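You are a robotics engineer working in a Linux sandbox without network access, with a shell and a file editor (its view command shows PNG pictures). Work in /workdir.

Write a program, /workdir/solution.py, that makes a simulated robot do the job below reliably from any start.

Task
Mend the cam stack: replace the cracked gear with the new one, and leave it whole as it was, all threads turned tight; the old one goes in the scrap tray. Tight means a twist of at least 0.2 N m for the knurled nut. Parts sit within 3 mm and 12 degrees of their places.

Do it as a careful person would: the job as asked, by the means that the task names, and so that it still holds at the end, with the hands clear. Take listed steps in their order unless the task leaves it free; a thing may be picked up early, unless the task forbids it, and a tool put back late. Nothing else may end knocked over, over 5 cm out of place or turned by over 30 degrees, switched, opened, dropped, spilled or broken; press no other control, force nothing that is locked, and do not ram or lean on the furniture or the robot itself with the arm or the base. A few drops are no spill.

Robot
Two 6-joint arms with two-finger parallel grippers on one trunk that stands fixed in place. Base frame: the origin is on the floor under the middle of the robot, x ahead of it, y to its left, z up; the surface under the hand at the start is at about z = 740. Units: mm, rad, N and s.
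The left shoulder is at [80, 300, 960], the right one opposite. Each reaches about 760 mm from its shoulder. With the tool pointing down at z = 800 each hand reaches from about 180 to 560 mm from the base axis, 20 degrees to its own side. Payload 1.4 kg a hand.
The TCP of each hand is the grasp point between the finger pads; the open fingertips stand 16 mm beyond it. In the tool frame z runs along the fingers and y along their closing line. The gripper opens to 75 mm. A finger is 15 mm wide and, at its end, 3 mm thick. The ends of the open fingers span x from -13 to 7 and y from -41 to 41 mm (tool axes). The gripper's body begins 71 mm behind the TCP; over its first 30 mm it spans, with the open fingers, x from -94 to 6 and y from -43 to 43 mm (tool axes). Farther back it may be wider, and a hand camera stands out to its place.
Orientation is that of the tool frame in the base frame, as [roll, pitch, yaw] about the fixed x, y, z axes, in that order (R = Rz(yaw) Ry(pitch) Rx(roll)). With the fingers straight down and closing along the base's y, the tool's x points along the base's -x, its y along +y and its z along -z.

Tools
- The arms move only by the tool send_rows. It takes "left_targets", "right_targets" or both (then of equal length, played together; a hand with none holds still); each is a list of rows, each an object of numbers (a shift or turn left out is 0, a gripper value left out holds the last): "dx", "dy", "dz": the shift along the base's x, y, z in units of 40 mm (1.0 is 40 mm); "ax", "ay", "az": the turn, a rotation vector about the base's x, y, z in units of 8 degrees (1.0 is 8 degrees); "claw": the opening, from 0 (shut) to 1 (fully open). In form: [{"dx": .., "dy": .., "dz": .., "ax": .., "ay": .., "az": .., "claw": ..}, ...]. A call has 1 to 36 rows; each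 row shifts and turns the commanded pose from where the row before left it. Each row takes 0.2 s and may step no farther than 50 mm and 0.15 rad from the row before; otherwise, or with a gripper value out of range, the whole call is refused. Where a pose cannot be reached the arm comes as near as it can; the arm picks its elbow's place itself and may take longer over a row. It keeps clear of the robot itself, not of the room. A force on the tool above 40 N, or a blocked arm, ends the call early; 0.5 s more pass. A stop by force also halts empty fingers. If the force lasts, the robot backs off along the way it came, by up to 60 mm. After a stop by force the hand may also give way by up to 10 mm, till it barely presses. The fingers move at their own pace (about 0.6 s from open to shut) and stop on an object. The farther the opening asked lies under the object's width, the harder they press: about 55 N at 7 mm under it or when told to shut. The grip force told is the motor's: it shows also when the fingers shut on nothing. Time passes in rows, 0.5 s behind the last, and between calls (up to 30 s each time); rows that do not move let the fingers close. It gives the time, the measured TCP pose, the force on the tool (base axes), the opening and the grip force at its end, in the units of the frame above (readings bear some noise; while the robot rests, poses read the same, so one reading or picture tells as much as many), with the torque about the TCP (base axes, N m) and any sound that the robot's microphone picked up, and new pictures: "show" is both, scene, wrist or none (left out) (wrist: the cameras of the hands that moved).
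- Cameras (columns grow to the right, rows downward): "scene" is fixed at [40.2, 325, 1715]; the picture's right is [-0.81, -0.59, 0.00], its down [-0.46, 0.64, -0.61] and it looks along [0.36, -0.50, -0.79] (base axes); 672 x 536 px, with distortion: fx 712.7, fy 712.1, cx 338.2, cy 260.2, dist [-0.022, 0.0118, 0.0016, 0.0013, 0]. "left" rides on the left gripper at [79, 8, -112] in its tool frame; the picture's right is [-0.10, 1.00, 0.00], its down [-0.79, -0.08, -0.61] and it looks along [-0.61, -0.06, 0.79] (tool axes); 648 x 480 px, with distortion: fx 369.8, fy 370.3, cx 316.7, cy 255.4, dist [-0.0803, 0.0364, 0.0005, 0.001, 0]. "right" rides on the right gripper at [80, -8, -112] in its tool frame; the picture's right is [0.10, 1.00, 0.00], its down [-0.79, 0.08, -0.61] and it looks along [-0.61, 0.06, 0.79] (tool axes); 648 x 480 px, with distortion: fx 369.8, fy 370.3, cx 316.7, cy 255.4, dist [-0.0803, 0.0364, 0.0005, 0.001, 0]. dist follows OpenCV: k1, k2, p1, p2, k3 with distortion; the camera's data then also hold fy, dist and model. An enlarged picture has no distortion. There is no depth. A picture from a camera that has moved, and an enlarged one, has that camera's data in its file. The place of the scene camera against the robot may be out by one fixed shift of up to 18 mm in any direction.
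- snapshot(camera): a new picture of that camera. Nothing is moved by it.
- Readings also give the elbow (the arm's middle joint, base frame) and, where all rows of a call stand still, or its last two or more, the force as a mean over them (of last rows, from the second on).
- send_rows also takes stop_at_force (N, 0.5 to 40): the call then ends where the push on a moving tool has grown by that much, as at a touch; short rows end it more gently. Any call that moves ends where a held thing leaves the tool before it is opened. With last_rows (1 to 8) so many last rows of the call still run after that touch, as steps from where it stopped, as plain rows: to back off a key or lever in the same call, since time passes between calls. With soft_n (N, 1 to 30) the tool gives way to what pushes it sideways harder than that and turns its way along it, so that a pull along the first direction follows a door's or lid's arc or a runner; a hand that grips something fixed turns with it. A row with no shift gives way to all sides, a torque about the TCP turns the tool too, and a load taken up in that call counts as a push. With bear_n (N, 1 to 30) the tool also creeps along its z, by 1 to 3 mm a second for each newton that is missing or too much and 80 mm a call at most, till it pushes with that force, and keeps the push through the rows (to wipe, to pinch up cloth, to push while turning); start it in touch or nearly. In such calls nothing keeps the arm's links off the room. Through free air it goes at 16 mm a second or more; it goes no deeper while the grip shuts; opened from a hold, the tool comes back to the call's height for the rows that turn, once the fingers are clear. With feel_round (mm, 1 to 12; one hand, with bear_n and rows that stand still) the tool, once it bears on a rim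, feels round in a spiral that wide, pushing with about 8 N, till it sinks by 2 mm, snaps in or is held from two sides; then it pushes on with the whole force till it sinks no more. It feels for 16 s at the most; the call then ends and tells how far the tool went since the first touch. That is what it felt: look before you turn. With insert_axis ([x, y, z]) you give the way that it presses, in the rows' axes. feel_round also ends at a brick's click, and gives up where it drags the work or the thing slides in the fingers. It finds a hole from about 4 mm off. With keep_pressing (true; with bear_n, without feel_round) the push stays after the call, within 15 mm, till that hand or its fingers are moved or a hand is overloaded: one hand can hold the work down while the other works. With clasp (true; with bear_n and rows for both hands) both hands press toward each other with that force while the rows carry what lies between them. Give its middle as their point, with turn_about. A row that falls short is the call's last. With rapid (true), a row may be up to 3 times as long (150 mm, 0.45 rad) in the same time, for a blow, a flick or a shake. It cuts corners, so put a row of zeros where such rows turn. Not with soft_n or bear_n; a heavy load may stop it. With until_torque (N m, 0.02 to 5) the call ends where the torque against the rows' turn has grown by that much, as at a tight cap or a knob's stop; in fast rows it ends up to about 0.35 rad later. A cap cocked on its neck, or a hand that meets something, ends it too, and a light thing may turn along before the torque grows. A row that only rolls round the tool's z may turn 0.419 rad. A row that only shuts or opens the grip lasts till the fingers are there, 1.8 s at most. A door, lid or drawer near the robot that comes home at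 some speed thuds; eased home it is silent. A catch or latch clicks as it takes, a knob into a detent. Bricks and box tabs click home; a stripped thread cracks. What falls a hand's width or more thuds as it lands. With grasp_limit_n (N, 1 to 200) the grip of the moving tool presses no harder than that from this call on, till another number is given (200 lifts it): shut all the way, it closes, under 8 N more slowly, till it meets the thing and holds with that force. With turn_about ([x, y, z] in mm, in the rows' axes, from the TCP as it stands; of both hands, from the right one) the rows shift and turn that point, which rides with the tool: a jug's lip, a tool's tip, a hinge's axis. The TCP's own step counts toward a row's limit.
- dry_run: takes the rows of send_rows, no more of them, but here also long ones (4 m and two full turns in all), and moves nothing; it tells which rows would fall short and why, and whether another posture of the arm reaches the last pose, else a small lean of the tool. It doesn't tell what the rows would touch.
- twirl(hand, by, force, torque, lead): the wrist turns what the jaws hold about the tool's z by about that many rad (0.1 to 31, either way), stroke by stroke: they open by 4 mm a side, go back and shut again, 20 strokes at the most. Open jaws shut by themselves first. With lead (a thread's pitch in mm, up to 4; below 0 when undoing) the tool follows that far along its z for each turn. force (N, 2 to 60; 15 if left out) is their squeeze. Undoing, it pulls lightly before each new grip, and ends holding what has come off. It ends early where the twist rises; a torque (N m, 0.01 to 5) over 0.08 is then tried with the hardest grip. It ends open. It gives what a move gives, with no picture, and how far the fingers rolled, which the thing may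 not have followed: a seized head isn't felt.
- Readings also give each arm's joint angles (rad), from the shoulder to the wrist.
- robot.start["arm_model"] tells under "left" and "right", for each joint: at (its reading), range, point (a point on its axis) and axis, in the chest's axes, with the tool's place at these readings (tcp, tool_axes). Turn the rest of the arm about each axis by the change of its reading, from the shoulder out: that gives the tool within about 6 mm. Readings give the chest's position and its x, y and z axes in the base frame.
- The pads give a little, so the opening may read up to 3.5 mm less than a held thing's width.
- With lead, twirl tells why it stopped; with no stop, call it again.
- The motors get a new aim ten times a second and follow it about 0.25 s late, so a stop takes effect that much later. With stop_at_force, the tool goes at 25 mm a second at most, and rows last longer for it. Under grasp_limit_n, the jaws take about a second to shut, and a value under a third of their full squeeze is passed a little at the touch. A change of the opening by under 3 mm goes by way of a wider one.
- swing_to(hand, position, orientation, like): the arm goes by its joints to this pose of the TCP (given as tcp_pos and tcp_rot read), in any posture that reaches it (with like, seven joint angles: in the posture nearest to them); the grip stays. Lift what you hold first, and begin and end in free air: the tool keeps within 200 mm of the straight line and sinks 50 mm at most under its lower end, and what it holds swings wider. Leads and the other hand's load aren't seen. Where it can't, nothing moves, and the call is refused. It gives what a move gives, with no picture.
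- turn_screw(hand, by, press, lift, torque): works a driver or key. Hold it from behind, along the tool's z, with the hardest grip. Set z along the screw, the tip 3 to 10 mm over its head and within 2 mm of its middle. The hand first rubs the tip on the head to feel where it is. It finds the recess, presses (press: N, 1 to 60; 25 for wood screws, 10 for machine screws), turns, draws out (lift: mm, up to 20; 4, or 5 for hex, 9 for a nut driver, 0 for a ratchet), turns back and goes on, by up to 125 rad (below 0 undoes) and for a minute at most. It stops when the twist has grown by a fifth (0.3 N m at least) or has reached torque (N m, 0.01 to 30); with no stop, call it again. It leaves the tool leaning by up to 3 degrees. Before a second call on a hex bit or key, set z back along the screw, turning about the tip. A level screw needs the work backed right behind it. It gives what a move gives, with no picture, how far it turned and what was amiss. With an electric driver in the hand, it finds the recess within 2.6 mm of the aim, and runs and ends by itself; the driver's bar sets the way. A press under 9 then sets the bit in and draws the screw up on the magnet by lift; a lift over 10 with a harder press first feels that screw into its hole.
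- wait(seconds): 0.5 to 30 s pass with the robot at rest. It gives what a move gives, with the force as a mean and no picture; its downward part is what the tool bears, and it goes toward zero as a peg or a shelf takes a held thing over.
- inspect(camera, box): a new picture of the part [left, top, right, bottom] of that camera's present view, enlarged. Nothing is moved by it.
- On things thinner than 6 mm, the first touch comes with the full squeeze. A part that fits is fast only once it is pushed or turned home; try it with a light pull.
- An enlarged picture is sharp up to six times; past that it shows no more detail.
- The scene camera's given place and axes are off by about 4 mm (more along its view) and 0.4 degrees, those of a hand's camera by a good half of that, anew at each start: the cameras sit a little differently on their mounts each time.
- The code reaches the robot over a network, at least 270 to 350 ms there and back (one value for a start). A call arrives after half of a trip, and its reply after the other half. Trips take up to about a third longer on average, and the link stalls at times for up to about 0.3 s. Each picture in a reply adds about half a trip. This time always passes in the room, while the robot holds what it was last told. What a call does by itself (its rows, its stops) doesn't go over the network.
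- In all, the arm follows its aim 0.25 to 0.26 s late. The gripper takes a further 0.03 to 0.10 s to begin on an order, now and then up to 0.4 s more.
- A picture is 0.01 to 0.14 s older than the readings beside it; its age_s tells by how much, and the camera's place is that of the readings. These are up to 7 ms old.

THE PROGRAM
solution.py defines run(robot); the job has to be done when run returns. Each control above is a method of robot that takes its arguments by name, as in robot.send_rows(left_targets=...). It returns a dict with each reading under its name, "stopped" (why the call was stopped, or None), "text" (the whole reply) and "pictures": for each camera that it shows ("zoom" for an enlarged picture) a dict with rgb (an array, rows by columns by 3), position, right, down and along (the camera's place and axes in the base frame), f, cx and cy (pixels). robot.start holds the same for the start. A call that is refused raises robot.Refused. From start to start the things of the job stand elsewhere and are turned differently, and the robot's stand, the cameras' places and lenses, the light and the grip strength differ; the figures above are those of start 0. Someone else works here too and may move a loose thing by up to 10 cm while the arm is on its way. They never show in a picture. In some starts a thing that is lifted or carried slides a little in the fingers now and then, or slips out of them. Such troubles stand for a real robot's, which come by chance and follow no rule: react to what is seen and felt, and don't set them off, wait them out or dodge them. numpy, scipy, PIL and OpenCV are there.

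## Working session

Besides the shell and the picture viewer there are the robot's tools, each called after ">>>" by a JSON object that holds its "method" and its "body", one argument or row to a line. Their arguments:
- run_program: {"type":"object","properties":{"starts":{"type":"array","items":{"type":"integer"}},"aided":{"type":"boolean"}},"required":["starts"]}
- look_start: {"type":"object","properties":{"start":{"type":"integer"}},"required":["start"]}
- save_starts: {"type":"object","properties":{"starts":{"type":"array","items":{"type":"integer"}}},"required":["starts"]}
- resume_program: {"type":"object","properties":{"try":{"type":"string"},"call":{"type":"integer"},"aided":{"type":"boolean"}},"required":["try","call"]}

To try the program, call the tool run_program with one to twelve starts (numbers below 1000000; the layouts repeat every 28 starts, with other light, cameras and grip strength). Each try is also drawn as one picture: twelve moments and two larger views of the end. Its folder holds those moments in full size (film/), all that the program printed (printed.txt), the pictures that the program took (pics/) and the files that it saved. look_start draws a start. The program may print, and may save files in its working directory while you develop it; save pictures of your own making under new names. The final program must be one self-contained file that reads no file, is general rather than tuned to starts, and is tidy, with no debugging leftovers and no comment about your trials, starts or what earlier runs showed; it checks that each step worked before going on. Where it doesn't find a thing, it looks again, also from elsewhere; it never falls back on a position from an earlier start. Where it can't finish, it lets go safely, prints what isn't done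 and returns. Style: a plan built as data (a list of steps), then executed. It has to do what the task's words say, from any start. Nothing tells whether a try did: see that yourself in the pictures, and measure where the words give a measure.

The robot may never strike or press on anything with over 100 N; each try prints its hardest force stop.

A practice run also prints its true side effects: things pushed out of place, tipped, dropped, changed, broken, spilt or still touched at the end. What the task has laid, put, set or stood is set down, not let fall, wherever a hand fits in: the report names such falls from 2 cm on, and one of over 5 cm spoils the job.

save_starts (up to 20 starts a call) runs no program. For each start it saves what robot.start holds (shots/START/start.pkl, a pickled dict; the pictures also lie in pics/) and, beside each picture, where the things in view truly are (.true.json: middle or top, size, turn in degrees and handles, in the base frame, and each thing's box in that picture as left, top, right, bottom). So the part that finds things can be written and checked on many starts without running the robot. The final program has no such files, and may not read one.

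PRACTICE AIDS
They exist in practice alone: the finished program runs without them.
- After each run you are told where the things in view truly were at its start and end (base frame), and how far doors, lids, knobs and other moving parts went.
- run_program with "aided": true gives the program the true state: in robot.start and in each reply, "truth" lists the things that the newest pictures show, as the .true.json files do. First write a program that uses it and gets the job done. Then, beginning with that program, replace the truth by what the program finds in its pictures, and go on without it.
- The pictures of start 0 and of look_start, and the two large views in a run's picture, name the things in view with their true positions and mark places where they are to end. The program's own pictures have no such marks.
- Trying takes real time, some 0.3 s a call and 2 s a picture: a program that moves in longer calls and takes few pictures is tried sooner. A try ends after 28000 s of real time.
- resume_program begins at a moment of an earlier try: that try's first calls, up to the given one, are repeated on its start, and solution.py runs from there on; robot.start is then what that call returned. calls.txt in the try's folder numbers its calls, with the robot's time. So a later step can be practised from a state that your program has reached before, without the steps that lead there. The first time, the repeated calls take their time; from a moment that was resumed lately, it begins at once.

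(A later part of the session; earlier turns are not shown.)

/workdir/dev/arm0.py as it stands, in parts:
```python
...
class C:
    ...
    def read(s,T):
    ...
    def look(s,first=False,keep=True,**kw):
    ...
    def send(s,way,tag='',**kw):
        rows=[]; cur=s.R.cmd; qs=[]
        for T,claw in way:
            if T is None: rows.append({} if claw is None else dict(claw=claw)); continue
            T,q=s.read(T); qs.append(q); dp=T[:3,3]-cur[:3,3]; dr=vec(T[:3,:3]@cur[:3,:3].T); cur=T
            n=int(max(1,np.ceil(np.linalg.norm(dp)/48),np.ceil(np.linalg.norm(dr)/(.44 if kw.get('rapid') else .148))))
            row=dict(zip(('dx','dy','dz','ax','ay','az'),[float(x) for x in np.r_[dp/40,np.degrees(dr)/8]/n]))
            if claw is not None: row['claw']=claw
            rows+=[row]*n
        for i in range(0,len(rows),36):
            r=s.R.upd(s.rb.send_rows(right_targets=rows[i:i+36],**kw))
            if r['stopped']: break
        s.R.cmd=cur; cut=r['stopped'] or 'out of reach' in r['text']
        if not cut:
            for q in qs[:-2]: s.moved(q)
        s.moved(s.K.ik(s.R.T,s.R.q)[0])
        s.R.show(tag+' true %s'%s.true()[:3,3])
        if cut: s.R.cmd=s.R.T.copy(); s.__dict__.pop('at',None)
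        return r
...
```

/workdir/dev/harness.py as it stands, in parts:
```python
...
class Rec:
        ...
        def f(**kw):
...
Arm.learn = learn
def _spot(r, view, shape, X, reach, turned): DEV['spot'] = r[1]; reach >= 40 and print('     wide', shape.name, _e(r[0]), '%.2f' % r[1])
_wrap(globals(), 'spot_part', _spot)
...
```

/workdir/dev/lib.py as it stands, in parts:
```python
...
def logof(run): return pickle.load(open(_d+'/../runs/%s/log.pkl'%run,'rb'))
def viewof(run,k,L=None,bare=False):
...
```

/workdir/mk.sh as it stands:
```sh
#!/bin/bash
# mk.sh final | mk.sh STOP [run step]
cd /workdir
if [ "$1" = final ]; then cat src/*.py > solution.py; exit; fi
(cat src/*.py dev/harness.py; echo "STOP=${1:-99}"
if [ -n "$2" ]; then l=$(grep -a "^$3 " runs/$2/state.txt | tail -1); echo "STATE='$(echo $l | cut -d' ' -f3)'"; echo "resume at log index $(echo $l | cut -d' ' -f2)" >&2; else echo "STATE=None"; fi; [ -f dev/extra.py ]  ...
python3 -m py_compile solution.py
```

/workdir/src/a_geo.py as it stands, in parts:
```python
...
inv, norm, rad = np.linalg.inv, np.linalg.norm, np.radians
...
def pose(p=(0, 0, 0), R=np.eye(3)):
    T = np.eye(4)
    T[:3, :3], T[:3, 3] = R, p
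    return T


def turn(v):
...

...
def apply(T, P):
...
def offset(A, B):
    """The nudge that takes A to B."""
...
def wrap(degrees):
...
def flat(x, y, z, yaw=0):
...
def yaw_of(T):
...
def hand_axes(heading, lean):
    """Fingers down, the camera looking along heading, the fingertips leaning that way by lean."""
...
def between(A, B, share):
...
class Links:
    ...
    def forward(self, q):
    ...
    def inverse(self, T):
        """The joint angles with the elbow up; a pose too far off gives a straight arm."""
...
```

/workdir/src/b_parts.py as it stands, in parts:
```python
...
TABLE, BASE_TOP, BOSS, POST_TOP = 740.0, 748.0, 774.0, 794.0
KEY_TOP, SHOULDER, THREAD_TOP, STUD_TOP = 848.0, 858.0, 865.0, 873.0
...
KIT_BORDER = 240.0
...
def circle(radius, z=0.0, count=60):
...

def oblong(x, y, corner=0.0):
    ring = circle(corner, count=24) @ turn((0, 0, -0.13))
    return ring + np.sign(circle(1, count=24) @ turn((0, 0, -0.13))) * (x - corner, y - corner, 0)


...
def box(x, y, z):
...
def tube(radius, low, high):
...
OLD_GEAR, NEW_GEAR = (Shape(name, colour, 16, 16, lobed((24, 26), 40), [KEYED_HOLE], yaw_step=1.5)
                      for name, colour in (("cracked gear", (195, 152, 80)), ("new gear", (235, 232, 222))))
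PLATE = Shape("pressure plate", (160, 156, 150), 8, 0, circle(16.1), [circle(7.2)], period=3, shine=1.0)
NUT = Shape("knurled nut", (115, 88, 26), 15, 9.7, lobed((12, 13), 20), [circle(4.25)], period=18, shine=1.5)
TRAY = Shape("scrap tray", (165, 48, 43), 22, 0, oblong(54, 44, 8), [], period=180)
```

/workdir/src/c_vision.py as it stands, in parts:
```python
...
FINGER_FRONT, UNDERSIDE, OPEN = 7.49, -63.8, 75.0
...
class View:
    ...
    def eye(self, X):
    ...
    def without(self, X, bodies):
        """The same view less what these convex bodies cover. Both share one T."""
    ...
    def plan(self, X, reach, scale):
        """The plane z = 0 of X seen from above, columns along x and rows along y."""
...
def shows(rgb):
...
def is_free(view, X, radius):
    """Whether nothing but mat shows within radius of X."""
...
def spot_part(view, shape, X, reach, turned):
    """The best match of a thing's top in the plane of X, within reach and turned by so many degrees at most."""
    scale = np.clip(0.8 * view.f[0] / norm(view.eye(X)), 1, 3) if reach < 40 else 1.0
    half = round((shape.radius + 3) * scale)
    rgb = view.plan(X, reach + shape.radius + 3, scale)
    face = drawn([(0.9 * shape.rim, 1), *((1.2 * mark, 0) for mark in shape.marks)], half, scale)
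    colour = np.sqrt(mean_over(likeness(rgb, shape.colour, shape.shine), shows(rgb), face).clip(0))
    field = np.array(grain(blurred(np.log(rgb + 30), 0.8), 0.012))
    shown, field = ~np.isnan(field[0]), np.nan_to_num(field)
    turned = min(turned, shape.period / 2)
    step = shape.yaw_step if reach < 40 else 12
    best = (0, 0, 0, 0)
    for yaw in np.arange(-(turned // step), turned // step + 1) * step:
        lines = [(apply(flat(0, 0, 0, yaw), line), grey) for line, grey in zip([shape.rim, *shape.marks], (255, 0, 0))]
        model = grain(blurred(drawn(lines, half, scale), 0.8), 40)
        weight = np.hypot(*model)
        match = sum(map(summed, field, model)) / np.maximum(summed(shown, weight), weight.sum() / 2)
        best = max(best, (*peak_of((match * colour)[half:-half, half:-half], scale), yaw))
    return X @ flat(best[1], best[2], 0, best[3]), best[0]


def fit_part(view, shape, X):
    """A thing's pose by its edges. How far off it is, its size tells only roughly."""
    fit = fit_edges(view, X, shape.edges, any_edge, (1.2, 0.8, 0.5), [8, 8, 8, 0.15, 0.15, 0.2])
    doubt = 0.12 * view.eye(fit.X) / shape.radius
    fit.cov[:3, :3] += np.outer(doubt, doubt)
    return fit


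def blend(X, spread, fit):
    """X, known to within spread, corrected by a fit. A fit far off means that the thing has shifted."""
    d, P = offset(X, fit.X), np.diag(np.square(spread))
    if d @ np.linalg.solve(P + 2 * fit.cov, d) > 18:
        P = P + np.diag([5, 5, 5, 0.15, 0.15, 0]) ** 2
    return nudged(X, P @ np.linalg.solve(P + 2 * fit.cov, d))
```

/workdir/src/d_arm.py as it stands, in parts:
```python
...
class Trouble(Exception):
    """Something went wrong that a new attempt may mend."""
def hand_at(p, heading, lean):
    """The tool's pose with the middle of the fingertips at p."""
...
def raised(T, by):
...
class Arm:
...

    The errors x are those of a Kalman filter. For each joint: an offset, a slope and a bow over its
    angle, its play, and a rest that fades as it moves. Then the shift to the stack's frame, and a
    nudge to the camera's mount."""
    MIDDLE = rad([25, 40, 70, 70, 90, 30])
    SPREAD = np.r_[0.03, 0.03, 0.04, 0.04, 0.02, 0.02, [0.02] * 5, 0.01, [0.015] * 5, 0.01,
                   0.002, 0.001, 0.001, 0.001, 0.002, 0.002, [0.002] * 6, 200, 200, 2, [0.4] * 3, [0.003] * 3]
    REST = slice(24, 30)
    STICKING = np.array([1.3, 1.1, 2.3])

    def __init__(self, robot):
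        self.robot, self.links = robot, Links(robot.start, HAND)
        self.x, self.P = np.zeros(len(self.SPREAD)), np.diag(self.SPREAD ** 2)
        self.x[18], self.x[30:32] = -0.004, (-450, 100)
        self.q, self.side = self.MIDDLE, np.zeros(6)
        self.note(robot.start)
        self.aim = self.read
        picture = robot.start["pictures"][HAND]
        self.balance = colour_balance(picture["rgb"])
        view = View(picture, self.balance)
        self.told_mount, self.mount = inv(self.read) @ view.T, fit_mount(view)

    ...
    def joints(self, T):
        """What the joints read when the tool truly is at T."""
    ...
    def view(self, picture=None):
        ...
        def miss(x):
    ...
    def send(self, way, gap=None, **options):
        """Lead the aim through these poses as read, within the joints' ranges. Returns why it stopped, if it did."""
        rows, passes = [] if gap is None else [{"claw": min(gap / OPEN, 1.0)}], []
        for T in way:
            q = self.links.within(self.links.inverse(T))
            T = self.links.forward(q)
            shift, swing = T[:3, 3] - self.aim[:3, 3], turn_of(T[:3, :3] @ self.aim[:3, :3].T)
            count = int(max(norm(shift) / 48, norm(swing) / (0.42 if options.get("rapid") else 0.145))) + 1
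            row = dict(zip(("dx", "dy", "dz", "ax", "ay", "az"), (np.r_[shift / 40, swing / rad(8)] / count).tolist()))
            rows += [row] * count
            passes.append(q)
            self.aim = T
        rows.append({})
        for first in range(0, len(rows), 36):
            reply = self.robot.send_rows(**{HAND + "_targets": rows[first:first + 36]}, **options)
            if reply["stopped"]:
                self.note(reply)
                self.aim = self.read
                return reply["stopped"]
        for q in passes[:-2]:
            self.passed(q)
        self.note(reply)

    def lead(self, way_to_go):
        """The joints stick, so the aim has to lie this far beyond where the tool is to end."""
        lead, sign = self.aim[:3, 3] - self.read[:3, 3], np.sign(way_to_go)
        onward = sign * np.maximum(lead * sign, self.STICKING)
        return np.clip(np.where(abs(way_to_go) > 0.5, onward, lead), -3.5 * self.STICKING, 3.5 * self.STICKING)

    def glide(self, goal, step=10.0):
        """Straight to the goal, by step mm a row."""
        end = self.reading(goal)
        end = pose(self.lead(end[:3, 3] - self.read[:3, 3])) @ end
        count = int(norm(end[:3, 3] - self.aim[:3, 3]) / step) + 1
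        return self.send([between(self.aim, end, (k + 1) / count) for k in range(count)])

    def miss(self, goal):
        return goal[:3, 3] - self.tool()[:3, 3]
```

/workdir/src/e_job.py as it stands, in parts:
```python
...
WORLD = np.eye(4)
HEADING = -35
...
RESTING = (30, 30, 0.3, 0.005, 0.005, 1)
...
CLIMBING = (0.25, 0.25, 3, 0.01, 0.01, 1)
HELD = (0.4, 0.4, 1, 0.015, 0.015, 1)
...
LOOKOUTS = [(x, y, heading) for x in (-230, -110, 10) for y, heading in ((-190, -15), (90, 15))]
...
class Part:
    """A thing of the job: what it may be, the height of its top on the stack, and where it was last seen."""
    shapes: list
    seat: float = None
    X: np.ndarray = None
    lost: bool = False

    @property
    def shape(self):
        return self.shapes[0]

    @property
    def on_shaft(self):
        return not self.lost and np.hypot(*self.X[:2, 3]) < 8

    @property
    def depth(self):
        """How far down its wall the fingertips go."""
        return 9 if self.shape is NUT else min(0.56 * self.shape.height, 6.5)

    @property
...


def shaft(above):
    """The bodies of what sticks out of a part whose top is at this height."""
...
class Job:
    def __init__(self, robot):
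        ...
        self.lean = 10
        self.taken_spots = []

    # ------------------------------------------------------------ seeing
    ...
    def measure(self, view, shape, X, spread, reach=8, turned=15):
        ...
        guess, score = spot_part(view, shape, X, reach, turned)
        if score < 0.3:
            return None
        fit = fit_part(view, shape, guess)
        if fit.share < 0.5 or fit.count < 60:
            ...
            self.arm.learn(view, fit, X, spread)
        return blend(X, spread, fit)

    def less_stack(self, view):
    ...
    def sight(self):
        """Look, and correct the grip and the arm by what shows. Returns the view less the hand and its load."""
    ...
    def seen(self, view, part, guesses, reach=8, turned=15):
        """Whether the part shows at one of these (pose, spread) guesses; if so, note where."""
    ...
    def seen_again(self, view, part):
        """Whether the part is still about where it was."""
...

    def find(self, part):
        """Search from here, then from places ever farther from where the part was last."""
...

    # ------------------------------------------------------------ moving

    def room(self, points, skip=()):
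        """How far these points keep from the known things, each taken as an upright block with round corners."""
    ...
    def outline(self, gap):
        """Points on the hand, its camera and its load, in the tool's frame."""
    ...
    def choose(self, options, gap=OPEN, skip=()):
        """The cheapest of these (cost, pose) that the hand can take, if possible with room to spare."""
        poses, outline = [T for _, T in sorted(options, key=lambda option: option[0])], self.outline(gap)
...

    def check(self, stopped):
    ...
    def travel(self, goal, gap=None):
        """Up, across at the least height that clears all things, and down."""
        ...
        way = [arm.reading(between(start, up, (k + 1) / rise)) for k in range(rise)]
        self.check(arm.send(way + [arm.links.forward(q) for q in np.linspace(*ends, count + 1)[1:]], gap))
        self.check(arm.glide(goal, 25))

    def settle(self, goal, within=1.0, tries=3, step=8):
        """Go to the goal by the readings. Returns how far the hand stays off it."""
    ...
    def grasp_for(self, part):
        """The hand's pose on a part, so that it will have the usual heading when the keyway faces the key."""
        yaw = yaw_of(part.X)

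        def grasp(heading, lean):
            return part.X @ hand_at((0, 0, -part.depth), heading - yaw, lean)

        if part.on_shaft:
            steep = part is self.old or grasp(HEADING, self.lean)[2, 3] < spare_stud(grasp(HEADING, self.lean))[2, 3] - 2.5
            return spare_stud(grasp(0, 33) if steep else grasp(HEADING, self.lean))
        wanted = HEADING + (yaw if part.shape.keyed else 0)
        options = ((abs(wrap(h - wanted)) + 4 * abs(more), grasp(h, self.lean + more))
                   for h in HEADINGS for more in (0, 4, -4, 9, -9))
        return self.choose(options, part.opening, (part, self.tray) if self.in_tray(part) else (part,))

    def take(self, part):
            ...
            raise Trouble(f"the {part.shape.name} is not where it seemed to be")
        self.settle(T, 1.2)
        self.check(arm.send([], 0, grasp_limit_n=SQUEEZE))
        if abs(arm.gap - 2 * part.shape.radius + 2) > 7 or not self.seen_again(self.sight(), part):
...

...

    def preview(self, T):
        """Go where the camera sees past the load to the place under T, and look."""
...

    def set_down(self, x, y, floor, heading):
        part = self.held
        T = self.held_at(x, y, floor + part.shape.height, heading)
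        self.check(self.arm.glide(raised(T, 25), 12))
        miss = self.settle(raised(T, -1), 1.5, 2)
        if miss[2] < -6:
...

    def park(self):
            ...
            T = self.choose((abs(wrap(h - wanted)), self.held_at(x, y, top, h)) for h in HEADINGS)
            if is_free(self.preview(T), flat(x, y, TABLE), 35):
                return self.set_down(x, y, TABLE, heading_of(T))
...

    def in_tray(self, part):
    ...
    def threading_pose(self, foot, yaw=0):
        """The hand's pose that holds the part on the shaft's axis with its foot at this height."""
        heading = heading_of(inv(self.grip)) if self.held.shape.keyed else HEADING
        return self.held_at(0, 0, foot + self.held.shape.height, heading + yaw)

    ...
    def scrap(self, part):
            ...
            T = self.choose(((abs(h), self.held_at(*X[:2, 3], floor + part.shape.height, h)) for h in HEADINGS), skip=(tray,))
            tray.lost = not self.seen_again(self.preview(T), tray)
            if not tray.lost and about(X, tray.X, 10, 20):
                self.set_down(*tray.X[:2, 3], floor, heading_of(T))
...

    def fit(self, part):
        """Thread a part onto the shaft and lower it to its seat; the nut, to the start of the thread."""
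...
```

View /workdir/tmp/m.png

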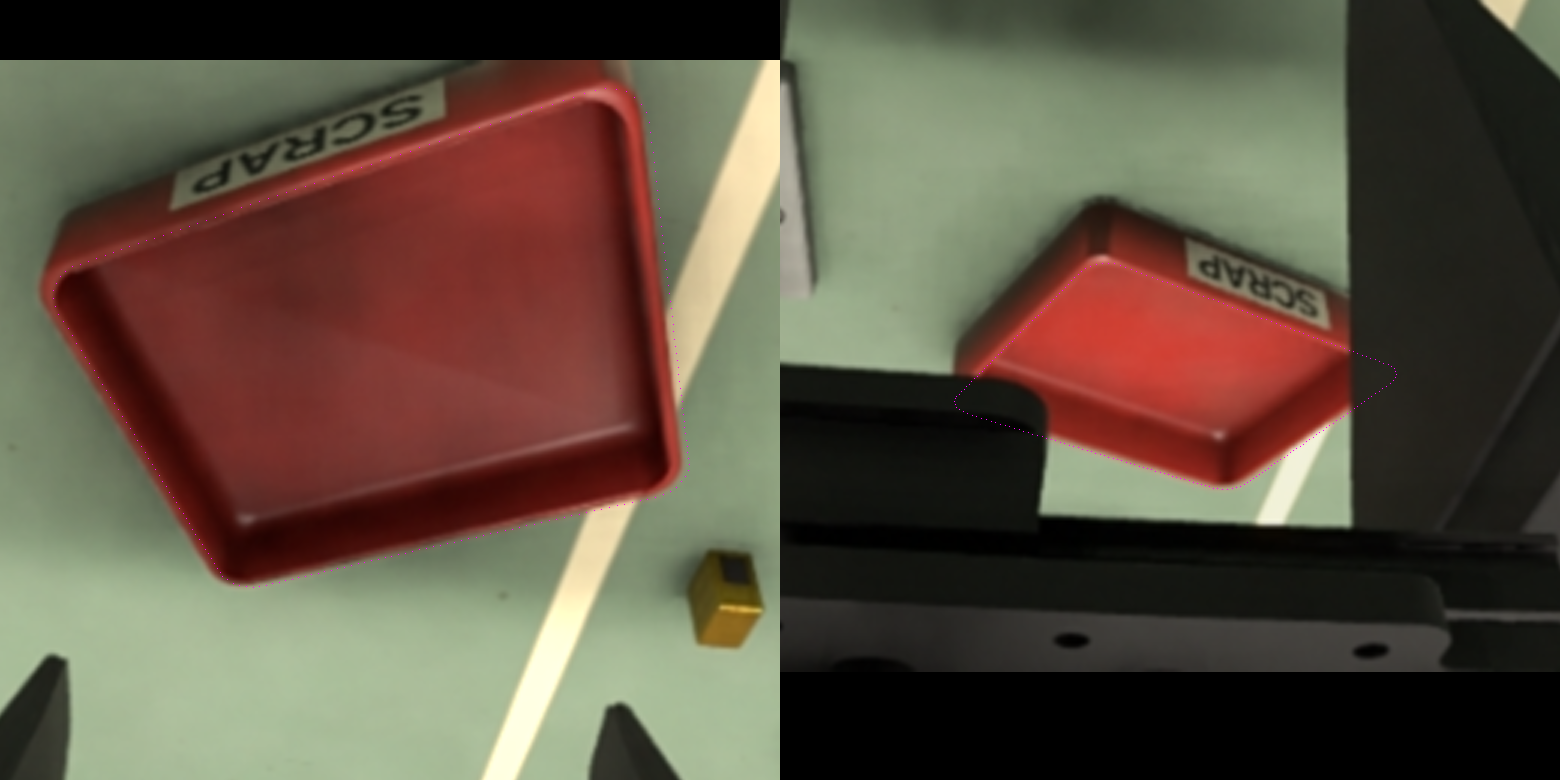

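```bash
cd /workdir && python3 - <<'E'
import re
def sub(f,a,b,n=1):
    s=open(f).read(); assert s.count(a)>=1,(f,a); open(f,'w').write(s.replace(a,b) if n==0 else s.replace(a,b,n))
B,C,D,J='src/b_parts.py','src/c_vision.py','src/d_arm.py','src/e_job.py'
sub(B,'''    ring = circle(corner, count=24) @ turn((0, 0, -0.13))
    return ring + np.sign(circle(1, count=24) @ turn((0, 0, -0.13))) * (x - corner, y - corner, 0)''',
'''    ring = circle(1, count=24) @ turn((0, 0, -0.13))
    return corner * ring + np.sign(ring) * (x - corner, y - corner, 0)''')
sub(B,'def oblong(x, y, corner=0.0)','def oblong(x, y, corner)')
sub(B,'circle(16.1), [circle(7.2)], period=3, shine=1.0)','circle(16.8, -1.15, 360), [circle(7, -0.3, 360)],\n              yaw_step=360, shine=1.0)')
sub(B,'22, 0, oblong(54, 44, 8), [], period=180)','22, 22, oblong(54, 44, 8), [], period=180, shine=0.9)')
sub(B,'''    @property
    def keyed(self):
        return self.period == 360

''','')
sub(J,'part.shape.keyed','part is not self.nut',0)
sub(J,'if self.held.shape.keyed','if self.held is not self.nut')
sub(C,'''        lines = [(apply(flat(0, 0, 0, yaw), line), grey) for line, grey in zip([shape.rim, *shape.marks], (255, 0, 0))]
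''','''        rim, *marks = (apply(flat(0, 0, 0, yaw), line) for line in (shape.rim, *shape.marks))
        lines = [(rim + (eye - rim) * wall / (eye[2] + wall), 127), (rim, 255), *((mark, 0) for mark in marks)]
''')
sub(C,'''    scale = np.clip(0.8 * view.f[0] / norm(view.eye(X)), 1, 3) if reach < 40 else 1.0
    half = round((shape.radius + 3) * scale)
    rgb = view.plan(X, reach + shape.radius + 3, scale)
''','''    eye = view.eye(X)
    scale = np.clip(0.8 * view.f[0] / norm(eye), 1, 3) if reach < 40 else 1.0
    wall = shape.wall if reach < 40 and shape is TRAY else 0
    half = round((shape.radius + wall + 3) * scale)
    rgb = view.plan(X, reach + half / scale, scale)
''')
sub(C,'''    doubt = 0.12 * view.eye(fit.X) / shape.radius
''','''    eye = view.eye(fit.X)
    doubt = 0.4 * norm(eye) / view.f[0] * eye / shape.radius
''')
sub(C,'''def blend(X, spread, fit):
    """X, known to within spread, corrected by a fit. A fit far off means that the thing has shifted."""
    d, P = offset(X, fit.X), np.diag(np.square(spread))
    if d @''','''def blend(X, spread, fit, loose):
    """X, known to within spread, corrected by a fit. A fit far off means that a loose thing has shifted."""
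    d, P = offset(X, fit.X), np.diag(np.square(spread))
    if loose and d @''')
sub(J,'return blend(X, spread, fit)','return blend(X, spread, fit, spread in (HELD, RESTING))')
# arm
sub(D,'''    STICKING = np.array([1.3, 1.1, 2.3])
''','''    STICKING = np.array([2.0, 5.5, 5.0, 4.0, 2.5, 3.5]) / 1000
''')
sub(D,'self.q, self.side = self.MIDDLE, np.zeros(6)','self.q, self.side, self.strain = self.MIDDLE, np.zeros(6), np.zeros(6)')
sub(D,'''            passes.append(q)
''','''            passes.append(q)
            self.strain = np.clip(self.strain + (q - self.links.inverse(self.aim)) / self.STICKING, -1, 1)
''')
sub(D,'''                self.aim = self.read
                return''','''                self.aim, self.strain = self.read, np.zeros(6)
                return''')
s=open(D).read(); a=s.index('    def lead('); b=s.index('    def miss(self, goal)')
s=s[:a]+'''    def glide(self, goal, step=10.0):
        """Straight to the goal, by step mm a row. The joints stick, so each is aimed somewhat beyond it."""
        q = self.joints(goal)
        need = np.clip((q - self.q) / 0.002, -1, 1)
        lead = self.links.inverse(self.aim) - self.q + self.STICKING * (need - abs(need) * self.strain)
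        end = self.links.forward(q + np.clip(lead, -0.03, 0.03))
        count = int(norm(end[:3, 3] - self.aim[:3, 3]) / step) + 1
        return self.send([between(self.aim, end, (k + 1) / count) for k in range(count)])

'''+s[b:]
open(D,'w').write(s)
E
cat > v3.py <<'E'
import sys; sys.path.insert(0,'dev')
from lib import *
rng=np.random.default_rng(0)
for run,T in (('010_start0',flat(24,168,762,-65)),('010_start5',flat(68,170,762,-116)),('010_start10',flat(62,177,762,-82))):
    L=logof(run)
    for k,e in enumerate(L[:30]):
        if 'cam' not in e: continue
        v=viewof(run,k,L).without(WORLD,[tube(26,758,872)])
        sh=shows(v.plan(T,54,1)).mean()
        if sh<0.3: continue
        W,sw=spot_part(v,TRAY,flat(0,80,762),200,180)
        G=flat(*(T[:2,3]+rng.uniform(-15,15,2)),762,0)
        X,s=spot_part(v,TRAY,G,30,180); f=fit_part(v,TRAY,X)
        print(run,k,'shown %.2f dist %.0f'%(sh,norm(v.eye(T))),'wide',(W[:2,3]-T[:2,3]).round(0),'%.2f'%sw,'near',(X[:2,3]-T[:2,3]).round(0),'%.0f'%(wrap(2*(yaw_of(X)-yaw_of(T)))/2),'%.2f'%s,'fit',(f.X[:3,3]-T[:3,3]).round(1),f.count,'%.2f'%f.share)
E
python3 v3.py
```

```text
010_start0 1 shown 1.00 dist 546 wide [ 2. -3.] 0.39 near [ 0. -2.] 2 0.40 fit [ 4.1  2.1 -7.2] 142 0.48
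010_start0 4 shown 1.00 dist 398 wide [ 0. -2.] 0.57 near [-1. -3.] -1 0.62 fit [ 1.9 -0.7 -4.3] 191 0.67
010_start0 7 shown 0.41 dist 298 wide [-2. -5.] 0.39 near [ 0. -3.] 2 0.40 fit [ 3.8 -0.9 -8.1] 82 0.72
010_start0 10 shown 0.89 dist 391 wide [ 0. -5.] 0.66 near [ 0. -4.] 2 0.68 fit [-0.9 -4.4  0.3] 157 0.76
010_start0 13 shown 0.67 dist 366 wide [ 0. -4.] 0.62 near [ 1. -4.] 2 0.66 fit [ 0.6 -7.9  3.8] 163 0.72
010_start0 14 shown 0.68 dist 365 wide [ 0. -4.] 0.62 near [ 1. -5.] -1 0.67 fit [ 0.7 -7.1  2.6] 152 0.67
010_start0 17 shown 0.30 dist 299 wide [-14.  -8.] 0.52 near [-2. -2.] -1 0.50 fit [-2.1 -1.8  1.4] 123 0.77
010_start0 21 shown 0.99 dist 233 wide [-1. -3.] 0.39 near [-1. -3.] -1 0.47 fit [-0.9 -1.9  0.2] 196 0.73
010_start5 1 shown 0.57 dist 567 wide [-2. -3.] 0.72 near [-1. -3.] -1 0.73 fit [-0.8 -1.6 -0.3] 92 0.65
010_start5 4 shown 0.86 dist 410 wide [-1. -3.] 0.64 near [-1. -2.] -1 0.66 fit [-0.2  0.1 -2.2] 120 0.47
010_start5 7 shown 0.58 dist 314 wide [-5. -6.] 0.62 near [-2. -2.] 2 0.62 fit [-2.1 -0.4 -0.2] 97 0.68
010_start5 10 shown 0.98 dist 395 wide [ -9. -25.] 0.68 near [-2. -6.] -1 0.73 fit [ 1.  -1.1 -2.8] 160 0.84
010_start5 13 shown 0.69 dist 360 wide [ 1. -3.] 0.64 near [-1. -3.] 2 0.70 fit [ 1.  -1.6 -1.7] 145 0.67
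010_start5 14 shown 0.70 dist 359 wide [ 0. -3.] 0.63 near [-1. -4.] 2 0.69 fit [-0.2 -4.4  1.3] 160 0.73
010_start10 1 shown 1.00 dist 566 wide [-1. -4.] 0.49 near [-0. -2.] 1 0.49 fit [-0.2 -2.8 -1.1] 148 0.45
010_start10 4 shown 0.73 dist 415 wide [-1. -3.] 0.65 near [-0. -2.] 1 0.67 fit [ 1.7  1.3 -4.3] 130 0.62
010_start10 7 shown 0.58 dist 315 wide [ 0. -1.] 0.55 near [ 0. -2.] 1 0.58 fit [ 4.9 -0.7 -8.6] 96 0.71
010_start10 10 shown 0.96 dist 401 wide [-1. -6.] 0.69 near [-0. -7.] 1 0.68 fit [-1.7 -6.3  1.6] 157 0.70
010_start10 13 shown 0.67 dist 367 wide [ 0. -3.] 0.66 near [ 1. -3.] 1 0.67 fit [-0.2 -5.9  2.2] 144 0.67
010_start10 14 shown 0.69 dist 367 wide [ 0. -4.] 0.66 near [ 1. -4.] 1 0.67 fit [-0.1 -6.1  2.2] 131 0.63
010_start10 17 shown 0.49 dist 319 wide [-13. -11.] 0.55 near [11. -9.] 88 0.54 fit [11.2 -9.4  6. ] 82 0.53
010_start10 18 shown 0.45 dist 319 wide [-13. -12.] 0.51 near [ 11. -11.] 88 0.52 fit [10.  -8.4  5.4] 66 0.42
010_start10 20 shown 0.37 dist 318 wide [-14. -11.] 0.46 near [10. -9.] -89 0.49 fit [11.9 -8.8  0.4] 61 0.50
010_start10 22 shown 0.37 dist 318 wide [-14. -11.] 0.46 near [ 11. -11.] 88 0.49 fit [13.9 -8.2  2.8] 79 0.64
010_start10 24 shown 0.38 dist 318 wide [-14. -11.] 0.47 near [ 11. -10.] 88 0.50 fit [14.4 -8.1  2.2] 82 0.68
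010_start10 26 shown 0.37 dist 318 wide [-14. -11.] 0.46 near [ 11. -10.] -89 0.48 fit [11.5 -8.9 -0.1] 61 0.50
```

```bash
cd /workdir && cat > ed.py <<'E'
B,C,D,J,A='src/b_parts.py','src/c_vision.py','src/d_arm.py','src/e_job.py','src/a_geo.py'
def sub(f,a,b,n=1):
    s=open(f).read(); assert s.count(a)>=1,(f,a); assert n==0 or s.count(a)==1,('many',a); open(f,'w').write(s.replace(a,b))
def block(f,a,b,new):
    s=open(f).read(); i=s.index(a); j=s.index(b,i); open(f,'w').write(s[:i]+new+s[j:])
E
python3 - <<'E'
exec(open('/workdir/ed.py').read())
sub(J,"        self.taken_spots = []\n","")
sub(J,'''        if score < 0.3:
            return None
''','''        if score < 0.3 or shape is TRAY:
            return guess if score > 0.3 else None
''')
block(J,'    def find(self, part):','    # ------------------------------------------------------------ moving','''    def seen_on_shaft(self, part):
        """Look for a part at every height where it can come to rest on the shaft."""
        self.travel(hand_at((0, 0, 900), HEADING, self.lean))
        seat = part.seat - part.shape.height
        feet = [foot for foot in (seat, seat + 8, KEY_TOP, SHOULDER, THREAD_TOP, STUD_TOP) if foot >= seat]
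        return self.seen(self.sight(), part, [(flat(0, 0, foot + part.shape.height), CLIMBING) for foot in feet], 6, 180)

    def find(self, part):
        """Search from here, then from places ever farther from where the part was last."""
        shape, false = part.shape, [box((-300, 400), (KIT_BORDER + 40, 700), [TABLE])]
        part.lost = True
        if part.X[2, 3] > BOSS and np.hypot(*part.X[:2, 3]) < 40 and self.seen_on_shaft(part):
            return
        lookouts = sorted(LOOKOUTS, key=lambda p: np.hypot(p[0] + 40 - part.X[0, 3], p[1] - part.X[1, 3]))
        for lookout in (None, *lookouts):
            if lookout:
                self.travel(hand_at((*lookout[:2], 930), lookout[2], self.lean))
            view = self.less_stack(self.sight()).without(WORLD, false)
            middle = apply(view.T, (0, 0, 0.8 * (view.T[2, 3] - TABLE)))[:2]
            X, score = spot_part(view, shape, flat(*middle, TABLE + shape.height), 200, 180)
            T = score > 0.35 and self.choose((abs(h) + 3 * abs(lean - self.lean), self.facing(hand_axes(h, lean), shape, X))
                                             for h in HEADINGS for lean in (self.lean, 2, 22, 33))
            if T is not None and score > 0.35:
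                self.travel(T, None if self.held else OPEN)
                if self.seen(self.less_stack(self.sight()), part, [(raised(X, z), RESTING) for z in (0, 8)], 25, 180):
                    return
            false += [apply(X, shape.body)] * bool(score > 0.35)
        raise Trouble(f"the {shape.name} is nowhere to be seen")

    def facing(self, R, shape, X):
        """The hand's pose, with these axes, from which a thing at X shows just past the fingertips."""
        return pose(X[:3, 3] - R @ apply(self.arm.mount, (130 + 1.3 * shape.radius) * np.array([0, -0.42, 1])), R)

''')
sub(J,'''        """The cheapest of these (cost, pose) that the hand can take, if possible with room to spare."""''','''        """The cheapest of these (cost, pose) that the hand can take, if possible with room to spare; or None."""''')
sub(J,'''                    return T
        raise Trouble("the hand has no room or reach")
''','''                    return T
''')
sub(J,'''        yaw = yaw_of(part.X)

        def grasp(heading, lean):
            return part.X @ hand_at((0, 0, -part.depth), heading - yaw, lean)
''','''        yaw = yaw_of(part.X)
        X = flat(*part.X[:3, 3], yaw) if part.on_shaft else part.X

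        def grasp(heading, lean):
            return X @ hand_at((0, 0, -part.depth), heading - yaw, lean)
''')
sub(J,'''        return self.choose(options, part.opening, (part, self.tray) if self.in_tray(part) else (part,))
''','''        T = self.choose(options, part.opening, (part, self.tray) if self.in_tray(part) else (part,))
        if T is None:
            raise Trouble(f"the hand cannot get at the {part.shape.name}")
        return T
''')
sub(J,"        self.settle(T, 1.2)\n","        self.settle(T, 1.3, 5)\n")
block(J,'    def preview(self, T):','    def set_down(','''    def preview(self, T, shape, X):
        """Go where the camera sees past the load to X, with the hand turned as in T, and look."""
        T = self.facing(T[:3, :3], shape, X)
        while self.room(apply(T, self.outline(self.arm.gap))) < 7:
            T = raised(T, 10)
        self.travel(T)
        return self.less_stack(self.sight())

''')
sub(J,"        self.check(self.arm.glide(raised(T, 25), 12))\n","        self.travel(raised(T, 25))\n")
sub(J,"            if is_free(self.preview(T), flat(x, y, TABLE), 35):","            if T is not None and is_free(self.preview(T, NEW_GEAR, flat(x, y, TABLE)), flat(x, y, TABLE), 35):")
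sub(J,'''            tray.lost = not self.seen_again(self.preview(T), tray)
''','''            if T is None:
                raise Trouble("the tray is out of reach")
            tray.lost = not self.seen_again(self.preview(T, TRAY, X), tray)
''')
sub(J,'''        self.check(arm.send(way + [arm.links.forward(q) for q in np.linspace(*ends, count + 1)[1:]], gap))
        self.check(arm.glide(goal, 25))
''','''        self.check(arm.send(way + [arm.links.forward(q) for q in np.linspace(*ends, count + 1)[1:]], gap))
        self.check(arm.glide(goal, 25))
''')
E
sed -i 's/^def _spot(r, view, shape, X, reach, turned): DEV/def _spot(r, view, shape, X, reach, turned): DEV/' dev/harness.py; ./mk.sh 99
```

```text
(no output)
```

>>> {"method": "run_program", "body": {
  "starts": [0,5,10,3],
  "aided": true
}}

```text
start 0: the program ran to its end; ended at 460 s after 277 calls; force stops 0; side effects: none; picture: runs/012_start0/film.png
truly, at the start (base frame, mm): new gear middle [368.0, -72.0, 748.0], turned 138.0 degrees; pattern cam middle [464.0, -130.0, 795.0], turned -90.0 degrees; pattern cam middle [464.0, -131.0, 805.0], turned -90.0 degrees; pattern cam middle [464.0, -130.0, 815.0], turned -90.0 degrees; pattern cam middle [464.0, -130.0, 825.0], turned -90.0 degrees; pattern cam middle [464.0, -130.0, 835.0], turned -90.0 degrees; pattern cam middle [464.0, -131.0, 845.0], turned -90.0 degrees; pressure plate middle [464.0, -130.0, 854.0], turned -90.0 degrees; knurled nut middle [464.0, -130.0, 865.0], turned -90.0 degrees; cracked gear middle [464.0, -130.0, 782.0], turned -90.0 degrees; scrap top [488.0, 38.0, 744.0], turned -65.0 degrees; top end bell middle [449.0, 250.0, 764.0], turned -90.0 degrees; thick washer middle [419.0, 143.0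, 744.0], turned -90.0 degrees; thick washer middle [474.0, 143.0, 744.0], turned -90.0 degrees; thumb nut middle [549.0, 310.0, 747.0], turned -90.0 degrees; thumb nut middle [549.0, 250.0, 747.0], turned -90.0 degrees
truly, at the end (base frame, mm): new gear middle [368.0, -72.0, 748.0], turned 138.0 degrees; pattern cam middle [259.0, -240.0, 745.0], turned -89.0 degrees; pattern cam middle [328.0, -174.0, 745.0], turned -88.0 degrees; pattern cam middle [465.0, -308.0, 745.0], turned -90.0 degrees; pattern cam middle [329.0, -306.0, 745.0], turned -91.0 degrees; pattern cam middle [464.0, -239.0, 745.0], turned -92.0 degrees; pattern cam middle [328.0, -241.0, 745.0], turned -90.0 degrees; pressure plate middle [396.0, -307.0, 744.0], turned -78.0 degrees; knurled nut middle [396.0, -239.0, 747.0], turned -177.0 degrees; cracked gear middle [464.0, -130.0, 782.0], turned -89.0 degrees; scrap top [488.0, 38.0, 744.0], turned -65.0 degrees; top end bell middle [449.0, 250.0, 764.0], turned -90.0 degrees; thick washer middle [419.0, 143.0, 744.0], turned -90.0 degrees; scrap tray middle [488.0, 38.0, 751.0], turned -65.0 degrees; thick washer middle [474.0, 143.0, 744.0], turned -90.0 degrees; thumb nut middle [549.0, 310.0, 747.0], turned -90.0 degrees
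!!!!! OUT OF REACH time: 370.7
left_tcp_pos: [306.1, 300.0, 1031.6]
left_tcp_rot: [3.137, 0.002, 3.133]
left_ft_force: [-0.2, 0.2, -0.2]
left_torque: [-0.01, 0.0, -0.02]
left_finger_gap: 74.7
left_grip_force: 0.1
left_joint angles: [0.005, 0.084, 0.0, 1.531, 1.524, 1.576, -0.003]
left_elbow: [104.2, 297.3, 1223.4]
rig
!!!!! OUT OF REACH time: 371.8
left_tcp_pos: [306.1, 300.0, 1031.6]
left_tcp_rot: [3.137, 0.002, 3.133]
left_ft_force: [0.4, -0.3, 0.1]
left_torque: [-0.02, 0.02, 0.01]
left_finger_gap: 74.7
left_grip_force: 0.0
left_joint angles: [0.005, 0.084, 0.0, 1.531, 1.524, 1.576, -0.003]
left_elbow: [104.2, 297.3, 1223.4]
righ
set cam 1 aside: the red cam meets something
set cam 1 aside: the red cam meets something
set cam 1 aside: the red cam meets something
set cam 1 aside: the red cam meets something
set cam 1 aside: the red cam meets something
let go: the red cam meets something
let go: the red cam meets something
let go: the red cam meets something
let go: the red cam meets something
let go: the red cam meets something
Not done: set cam 1 aside; scrap the cracked gear; fit the new gear; fit cam 1; fit cam 2; fit cam 3; fit cam 4; fit cam 5; fit cam 6; fit the pressure plate; put the nut on; tighten the nut; clear the hand
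END t 460 wall 692

start 5: the program ran to its end; ended at 340 s after 186 calls; force stops 0; side effects: none; picture: runs/012_start5/film.png
truly, at the start (base frame, mm): new gear middle [316.0, 49.0, 748.0], turned 124.0 degrees; pattern cam middle [464.0, -80.0, 795.0], turned -90.0 degrees; pattern cam middle [464.0, -81.0, 805.0], turned -90.0 degrees; pattern cam middle [464.0, -80.0, 815.0], turned -90.0 degrees; pattern cam middle [464.0, -80.0, 825.0], turned -90.0 degrees; pattern cam middle [464.0, -80.0, 835.0], turned -90.0 degrees; pattern cam middle [464.0, -81.0, 845.0], turned -90.0 degrees; pressure plate middle [464.0, -80.0, 854.0], turned -90.0 degrees; knurled nut middle [464.0, -80.0, 865.0], turned -90.0 degrees; cracked gear middle [464.0, -80.0, 782.0], turned -90.0 degrees; scrap top [532.0, 90.0, 744.0], turned -116.0 degrees; top end bell middle [449.0, 300.0, 764.0], turned -90.0 degrees; thick washer middle [419.0, 193.0, 744.0], turned -90.0 degrees; thick washer middle [474.0, 193.0, 744.0], turned -90.0 degrees; thumb nut middle [549.0, 300.0, 747.0], turned -90.0 degrees; brush cartridge middle [549.0, 240.0, 750.0], turned -90.0 degrees
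truly, at the end (base frame, mm): new gear middle [316.0, 49.0, 748.0], turned 124.0 degrees; pattern cam middle [464.0, -80.0, 795.0], turned -89.0 degrees; pattern cam middle [464.0, -82.0, 805.0], turned -89.0 degrees; pattern cam middle [464.0, -80.0, 815.0], turned -89.0 degrees; pattern cam middle [463.0, -80.0, 825.0], turned -82.0 degrees; pattern cam middle [464.0, -80.0, 835.0], turned -83.0 degrees; pattern cam middle [328.0, -191.0, 745.0], turned -92.0 degrees; pressure plate middle [396.0, -256.0, 744.0], turned -78.0 degrees; knurled nut middle [395.0, -190.0, 747.0], turned -64.0 degrees; cracked gear middle [464.0, -80.0, 782.0], turned -89.0 degrees; scrap top [532.0, 90.0, 744.0], turned -116.0 degrees; top end bell middle [449.0, 300.0, 764.0], turned -90.0 degrees; thick washer middle [419.0, 193.0, 744.0], turned -90.0 degrees; thick washer middle [474.0, 193.0, 744.0], turned -90.0 degrees; thumb nut middle [549.0, 300.0, 747.0], turned -90.0 degrees; scrap tray middle [532.0, 90.0, 751.0], turned -116.0 degrees
set cam 5 aside: the fingers missed the black cam
set cam 5 aside: the fingers missed the black cam
set cam 5 aside: the fingers missed the black cam
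set cam 5 aside: the fingers missed the black cam
set cam 5 aside: the fingers missed the black cam
Not done: set cam 5 aside; set cam 4 aside; set cam 3 aside; set cam 2 aside; set cam 1 aside; scrap the cracked gear; fit the new gear; fit cam 1; fit cam 2; fit cam 3; fit cam 4; fit cam 5; fit cam 6; fit the pressure plate; put the nut on; tighten the nut; clear the hand
END t 340 wall 518

start 10: the program ran to its end; ended at 396 s after 218 calls; force stops 0; side effects: none; picture: runs/012_start10/film.png
truly, at the start (base frame, mm): new gear middle [349.0, -2.0, 748.0], turned -137.0 degrees; pattern cam middle [464.0, -130.0, 795.0], turned -90.0 degrees; pattern cam middle [464.0, -131.0, 805.0], turned -90.0 degrees; pattern cam middle [464.0, -130.0, 815.0], turned -90.0 degrees; pattern cam middle [464.0, -130.0, 825.0], turned -90.0 degrees; pattern cam middle [464.0, -130.0, 835.0], turned -90.0 degrees; pattern cam middle [464.0, -131.0, 845.0], turned -90.0 degrees; pressure plate middle [464.0, -130.0, 854.0], turned -90.0 degrees; knurled nut middle [464.0, -130.0, 865.0], turned -90.0 degrees; cracked gear middle [464.0, -130.0, 782.0], turned -90.0 degrees; scrap top [526.0, 47.0, 744.0], turned -82.0 degrees; top end bell middle [449.0, 250.0, 764.0], turned -90.0 degrees; thick washer middle [419.0, 143.0, 744.0], turned -90.0 degrees; thick washer middle [474.0, 143.0, 744.0], turned -90.0 degrees; thumb nut middle [549.0, 310.0, 747.0], turned -90.0 degrees; thumb nut middle [549.0, 250.0, 747.0], turned -90.0 degrees
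truly, at the end (base frame, mm): new gear middle [349.0, -2.0, 748.0], turned -137.0 degrees; pattern cam middle [464.0, -130.0, 795.0], turned -89.0 degrees; pattern cam middle [464.0, -131.0, 805.0], turned -89.0 degrees; pattern cam middle [464.0, -130.0, 815.0], turned -89.0 degrees; pattern cam middle [464.0, -130.0, 825.0], turned -80.0 degrees; pattern cam middle [464.0, -130.0, 835.0], turned -91.0 degrees; pattern cam middle [331.0, -240.0, 745.0], turned -90.0 degrees; pressure plate middle [397.0, -306.0, 744.0], turned -92.0 degrees; knurled nut middle [395.0, -240.0, 747.0], turned -178.0 degrees; cracked gear middle [464.0, -130.0, 782.0], turned -89.0 degrees; scrap top [526.0, 47.0, 744.0], turned -82.0 degrees; top end bell middle [449.0, 250.0, 764.0], turned -90.0 degrees; thick washer middle [419.0, 143.0, 744.0], turned -90.0 degrees; thick washer middle [474.0, 143.0, 744.0], turned -90.0 degrees; thumb nut middle [549.0, 310.0, 747.0], turned -90.0 degrees; thumb nut middle [549.0, 250.0, 747.0], turned -90.0 degrees
find the stack: the stack's base is not to be seen
find the stack: the stack's base is not to be seen
set cam 5 aside: the fingers missed the black cam
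set cam 5 aside: the fingers missed the black cam
set cam 5 aside: the fingers missed the black cam
set cam 5 aside: the fingers missed the black cam
set cam 5 aside: the fingers missed the black cam
Not done: set cam 5 aside; set cam 4 aside; set cam 3 aside; set cam 2 aside; set cam 1 aside; scrap the cracked gear; fit the new gear; fit cam 1; fit cam 2; fit cam 3; fit cam 4; fit cam 5; fit cam 6; fit the pressure plate; put the nut on; tighten the nut; clear the hand
END t 396 wall 543

start 3: the program ran to its end; ended at 540 s after 320 calls; force stops 0; side effects: none; picture: runs/012_start3/film.png
truly, at the start (base frame, mm): new gear middle [351.0, -78.0, 748.0], turned 30.0 degrees; pattern cam middle [464.0, -80.0, 795.0], turned -90.0 degrees; pattern cam middle [464.0, -81.0, 805.0], turned -90.0 degrees; pattern cam middle [464.0, -80.0, 815.0], turned -90.0 degrees; pattern cam middle [464.0, -80.0, 825.0], turned -90.0 degrees; pattern cam middle [464.0, -80.0, 835.0], turned -90.0 degrees; pattern cam middle [464.0, -81.0, 845.0], turned -90.0 degrees; pressure plate middle [464.0, -80.0, 854.0], turned -90.0 degrees; knurled nut middle [464.0, -80.0, 865.0], turned -90.0 degrees; cracked gear middle [464.0, -80.0, 782.0], turned -90.0 degrees; scrap top [520.0, 93.0, 744.0], turned 103.0 degrees; top end bell middle [449.0, 300.0, 764.0], turned -90.0 degrees; thick washer middle [419.0, 193.0, 744.0], turned -90.0 degrees; thick washer middle [474.0, 193.0, 744.0], turned -90.0 degrees; thumb nut middle [549.0, 300.0, 747.0], turned -90.0 degrees; brush cartridge middle [549.0, 240.0, 750.0], turned -90.0 degrees
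truly, at the end (base frame, mm): new gear middle [351.0, -78.0, 748.0], turned 30.0 degrees; pattern cam middle [464.0, -81.0, 795.0], turned -90.0 degrees; pattern cam middle [253.0, -193.0, 745.0], turned -90.0 degrees; pattern cam middle [464.0, -257.0, 745.0], turned -91.0 degrees; pattern cam middle [325.0, -257.0, 745.0], turned -89.0 degrees; pattern cam middle [463.0, -190.0, 745.0], turned -83.0 degrees; pattern cam middle [326.0, -191.0, 745.0], turned -91.0 degrees; pressure plate middle [394.0, -256.0, 744.0], turned -80.0 degrees; knurled nut middle [394.0, -189.0, 747.0], turned 178.0 degrees; cracked gear middle [464.0, -80.0, 782.0], turned -89.0 degrees; scrap top [520.0, 93.0, 744.0], turned 103.0 degrees; top end bell middle [449.0, 300.0, 764.0], turned -90.0 degrees; thick washer middle [419.0, 193.0, 744.0], turned -90.0 degrees; thick washer middle [474.0, 193.0, 744.0], turned -90.0 degrees; thumb nut middle [549.0, 300.0, 747.0], turned -90.0 degrees; scrap tray middle [520.0, 93.0, 751.0], turned 103.0 degrees
set cam 5 aside: the fingers missed the black cam
set cam 5 aside: the black cam is nowhere to be seen
set cam 5 aside: the fingers missed the black cam
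set cam 5 aside: the fingers missed the black cam
!!!!! OUT OF REACH time: 450.6
left_tcp_pos: [306.5, 301.8, 1030.8]
left_tcp_rot: [3.138, 0.002, -3.141]
left_ft_force: [-0.2, -0.9, -0.2]
left_torque: [-0.02, -0.03, -0.05]
left_finger_gap: 74.9
left_grip_force: 0.0
left_joint angles: [-0.003, 0.084, 0.0, 1.536, 1.52, 1.574, -0.005]
left_elbow: [101.9, 298.5, 1221.1]
!!!!! OUT OF REACH time: 451.6
left_tcp_pos: [306.5, 301.8, 1030.8]
left_tcp_rot: [3.138, 0.002, -3.141]
left_ft_force: [0.3, -0.5, 0.2]
left_torque: [0.01, 0.0, -0.02]
left_finger_gap: 74.9
left_grip_force: 0.0
left_joint angles: [-0.003, 0.084, 0.0, 1.536, 1.52, 1.574, -0.005]
left_elbow: [101.9, 298.5, 1221.1]
righ
set cam 2 aside: the blue cam meets something
set cam 2 aside: the blue cam meets something
set cam 2 aside: the blue cam meets something
set cam 2 aside: the blue cam meets something
set cam 2 aside: the blue cam meets something
let go: the blue cam meets something
let go: the blue cam meets something
let go: the blue cam meets something
let go: the blue cam meets something
let go: the blue cam meets something
Not done: set cam 2 aside; set cam 1 aside; scrap the cracked gear; fit the new gear; fit cam 1; fit cam 2; fit cam 3; fit cam 4; fit cam 5; fit cam 6; fit the pressure plate; put the nut on; tighten the nut; clear the hand
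END t 540 wall 802
```

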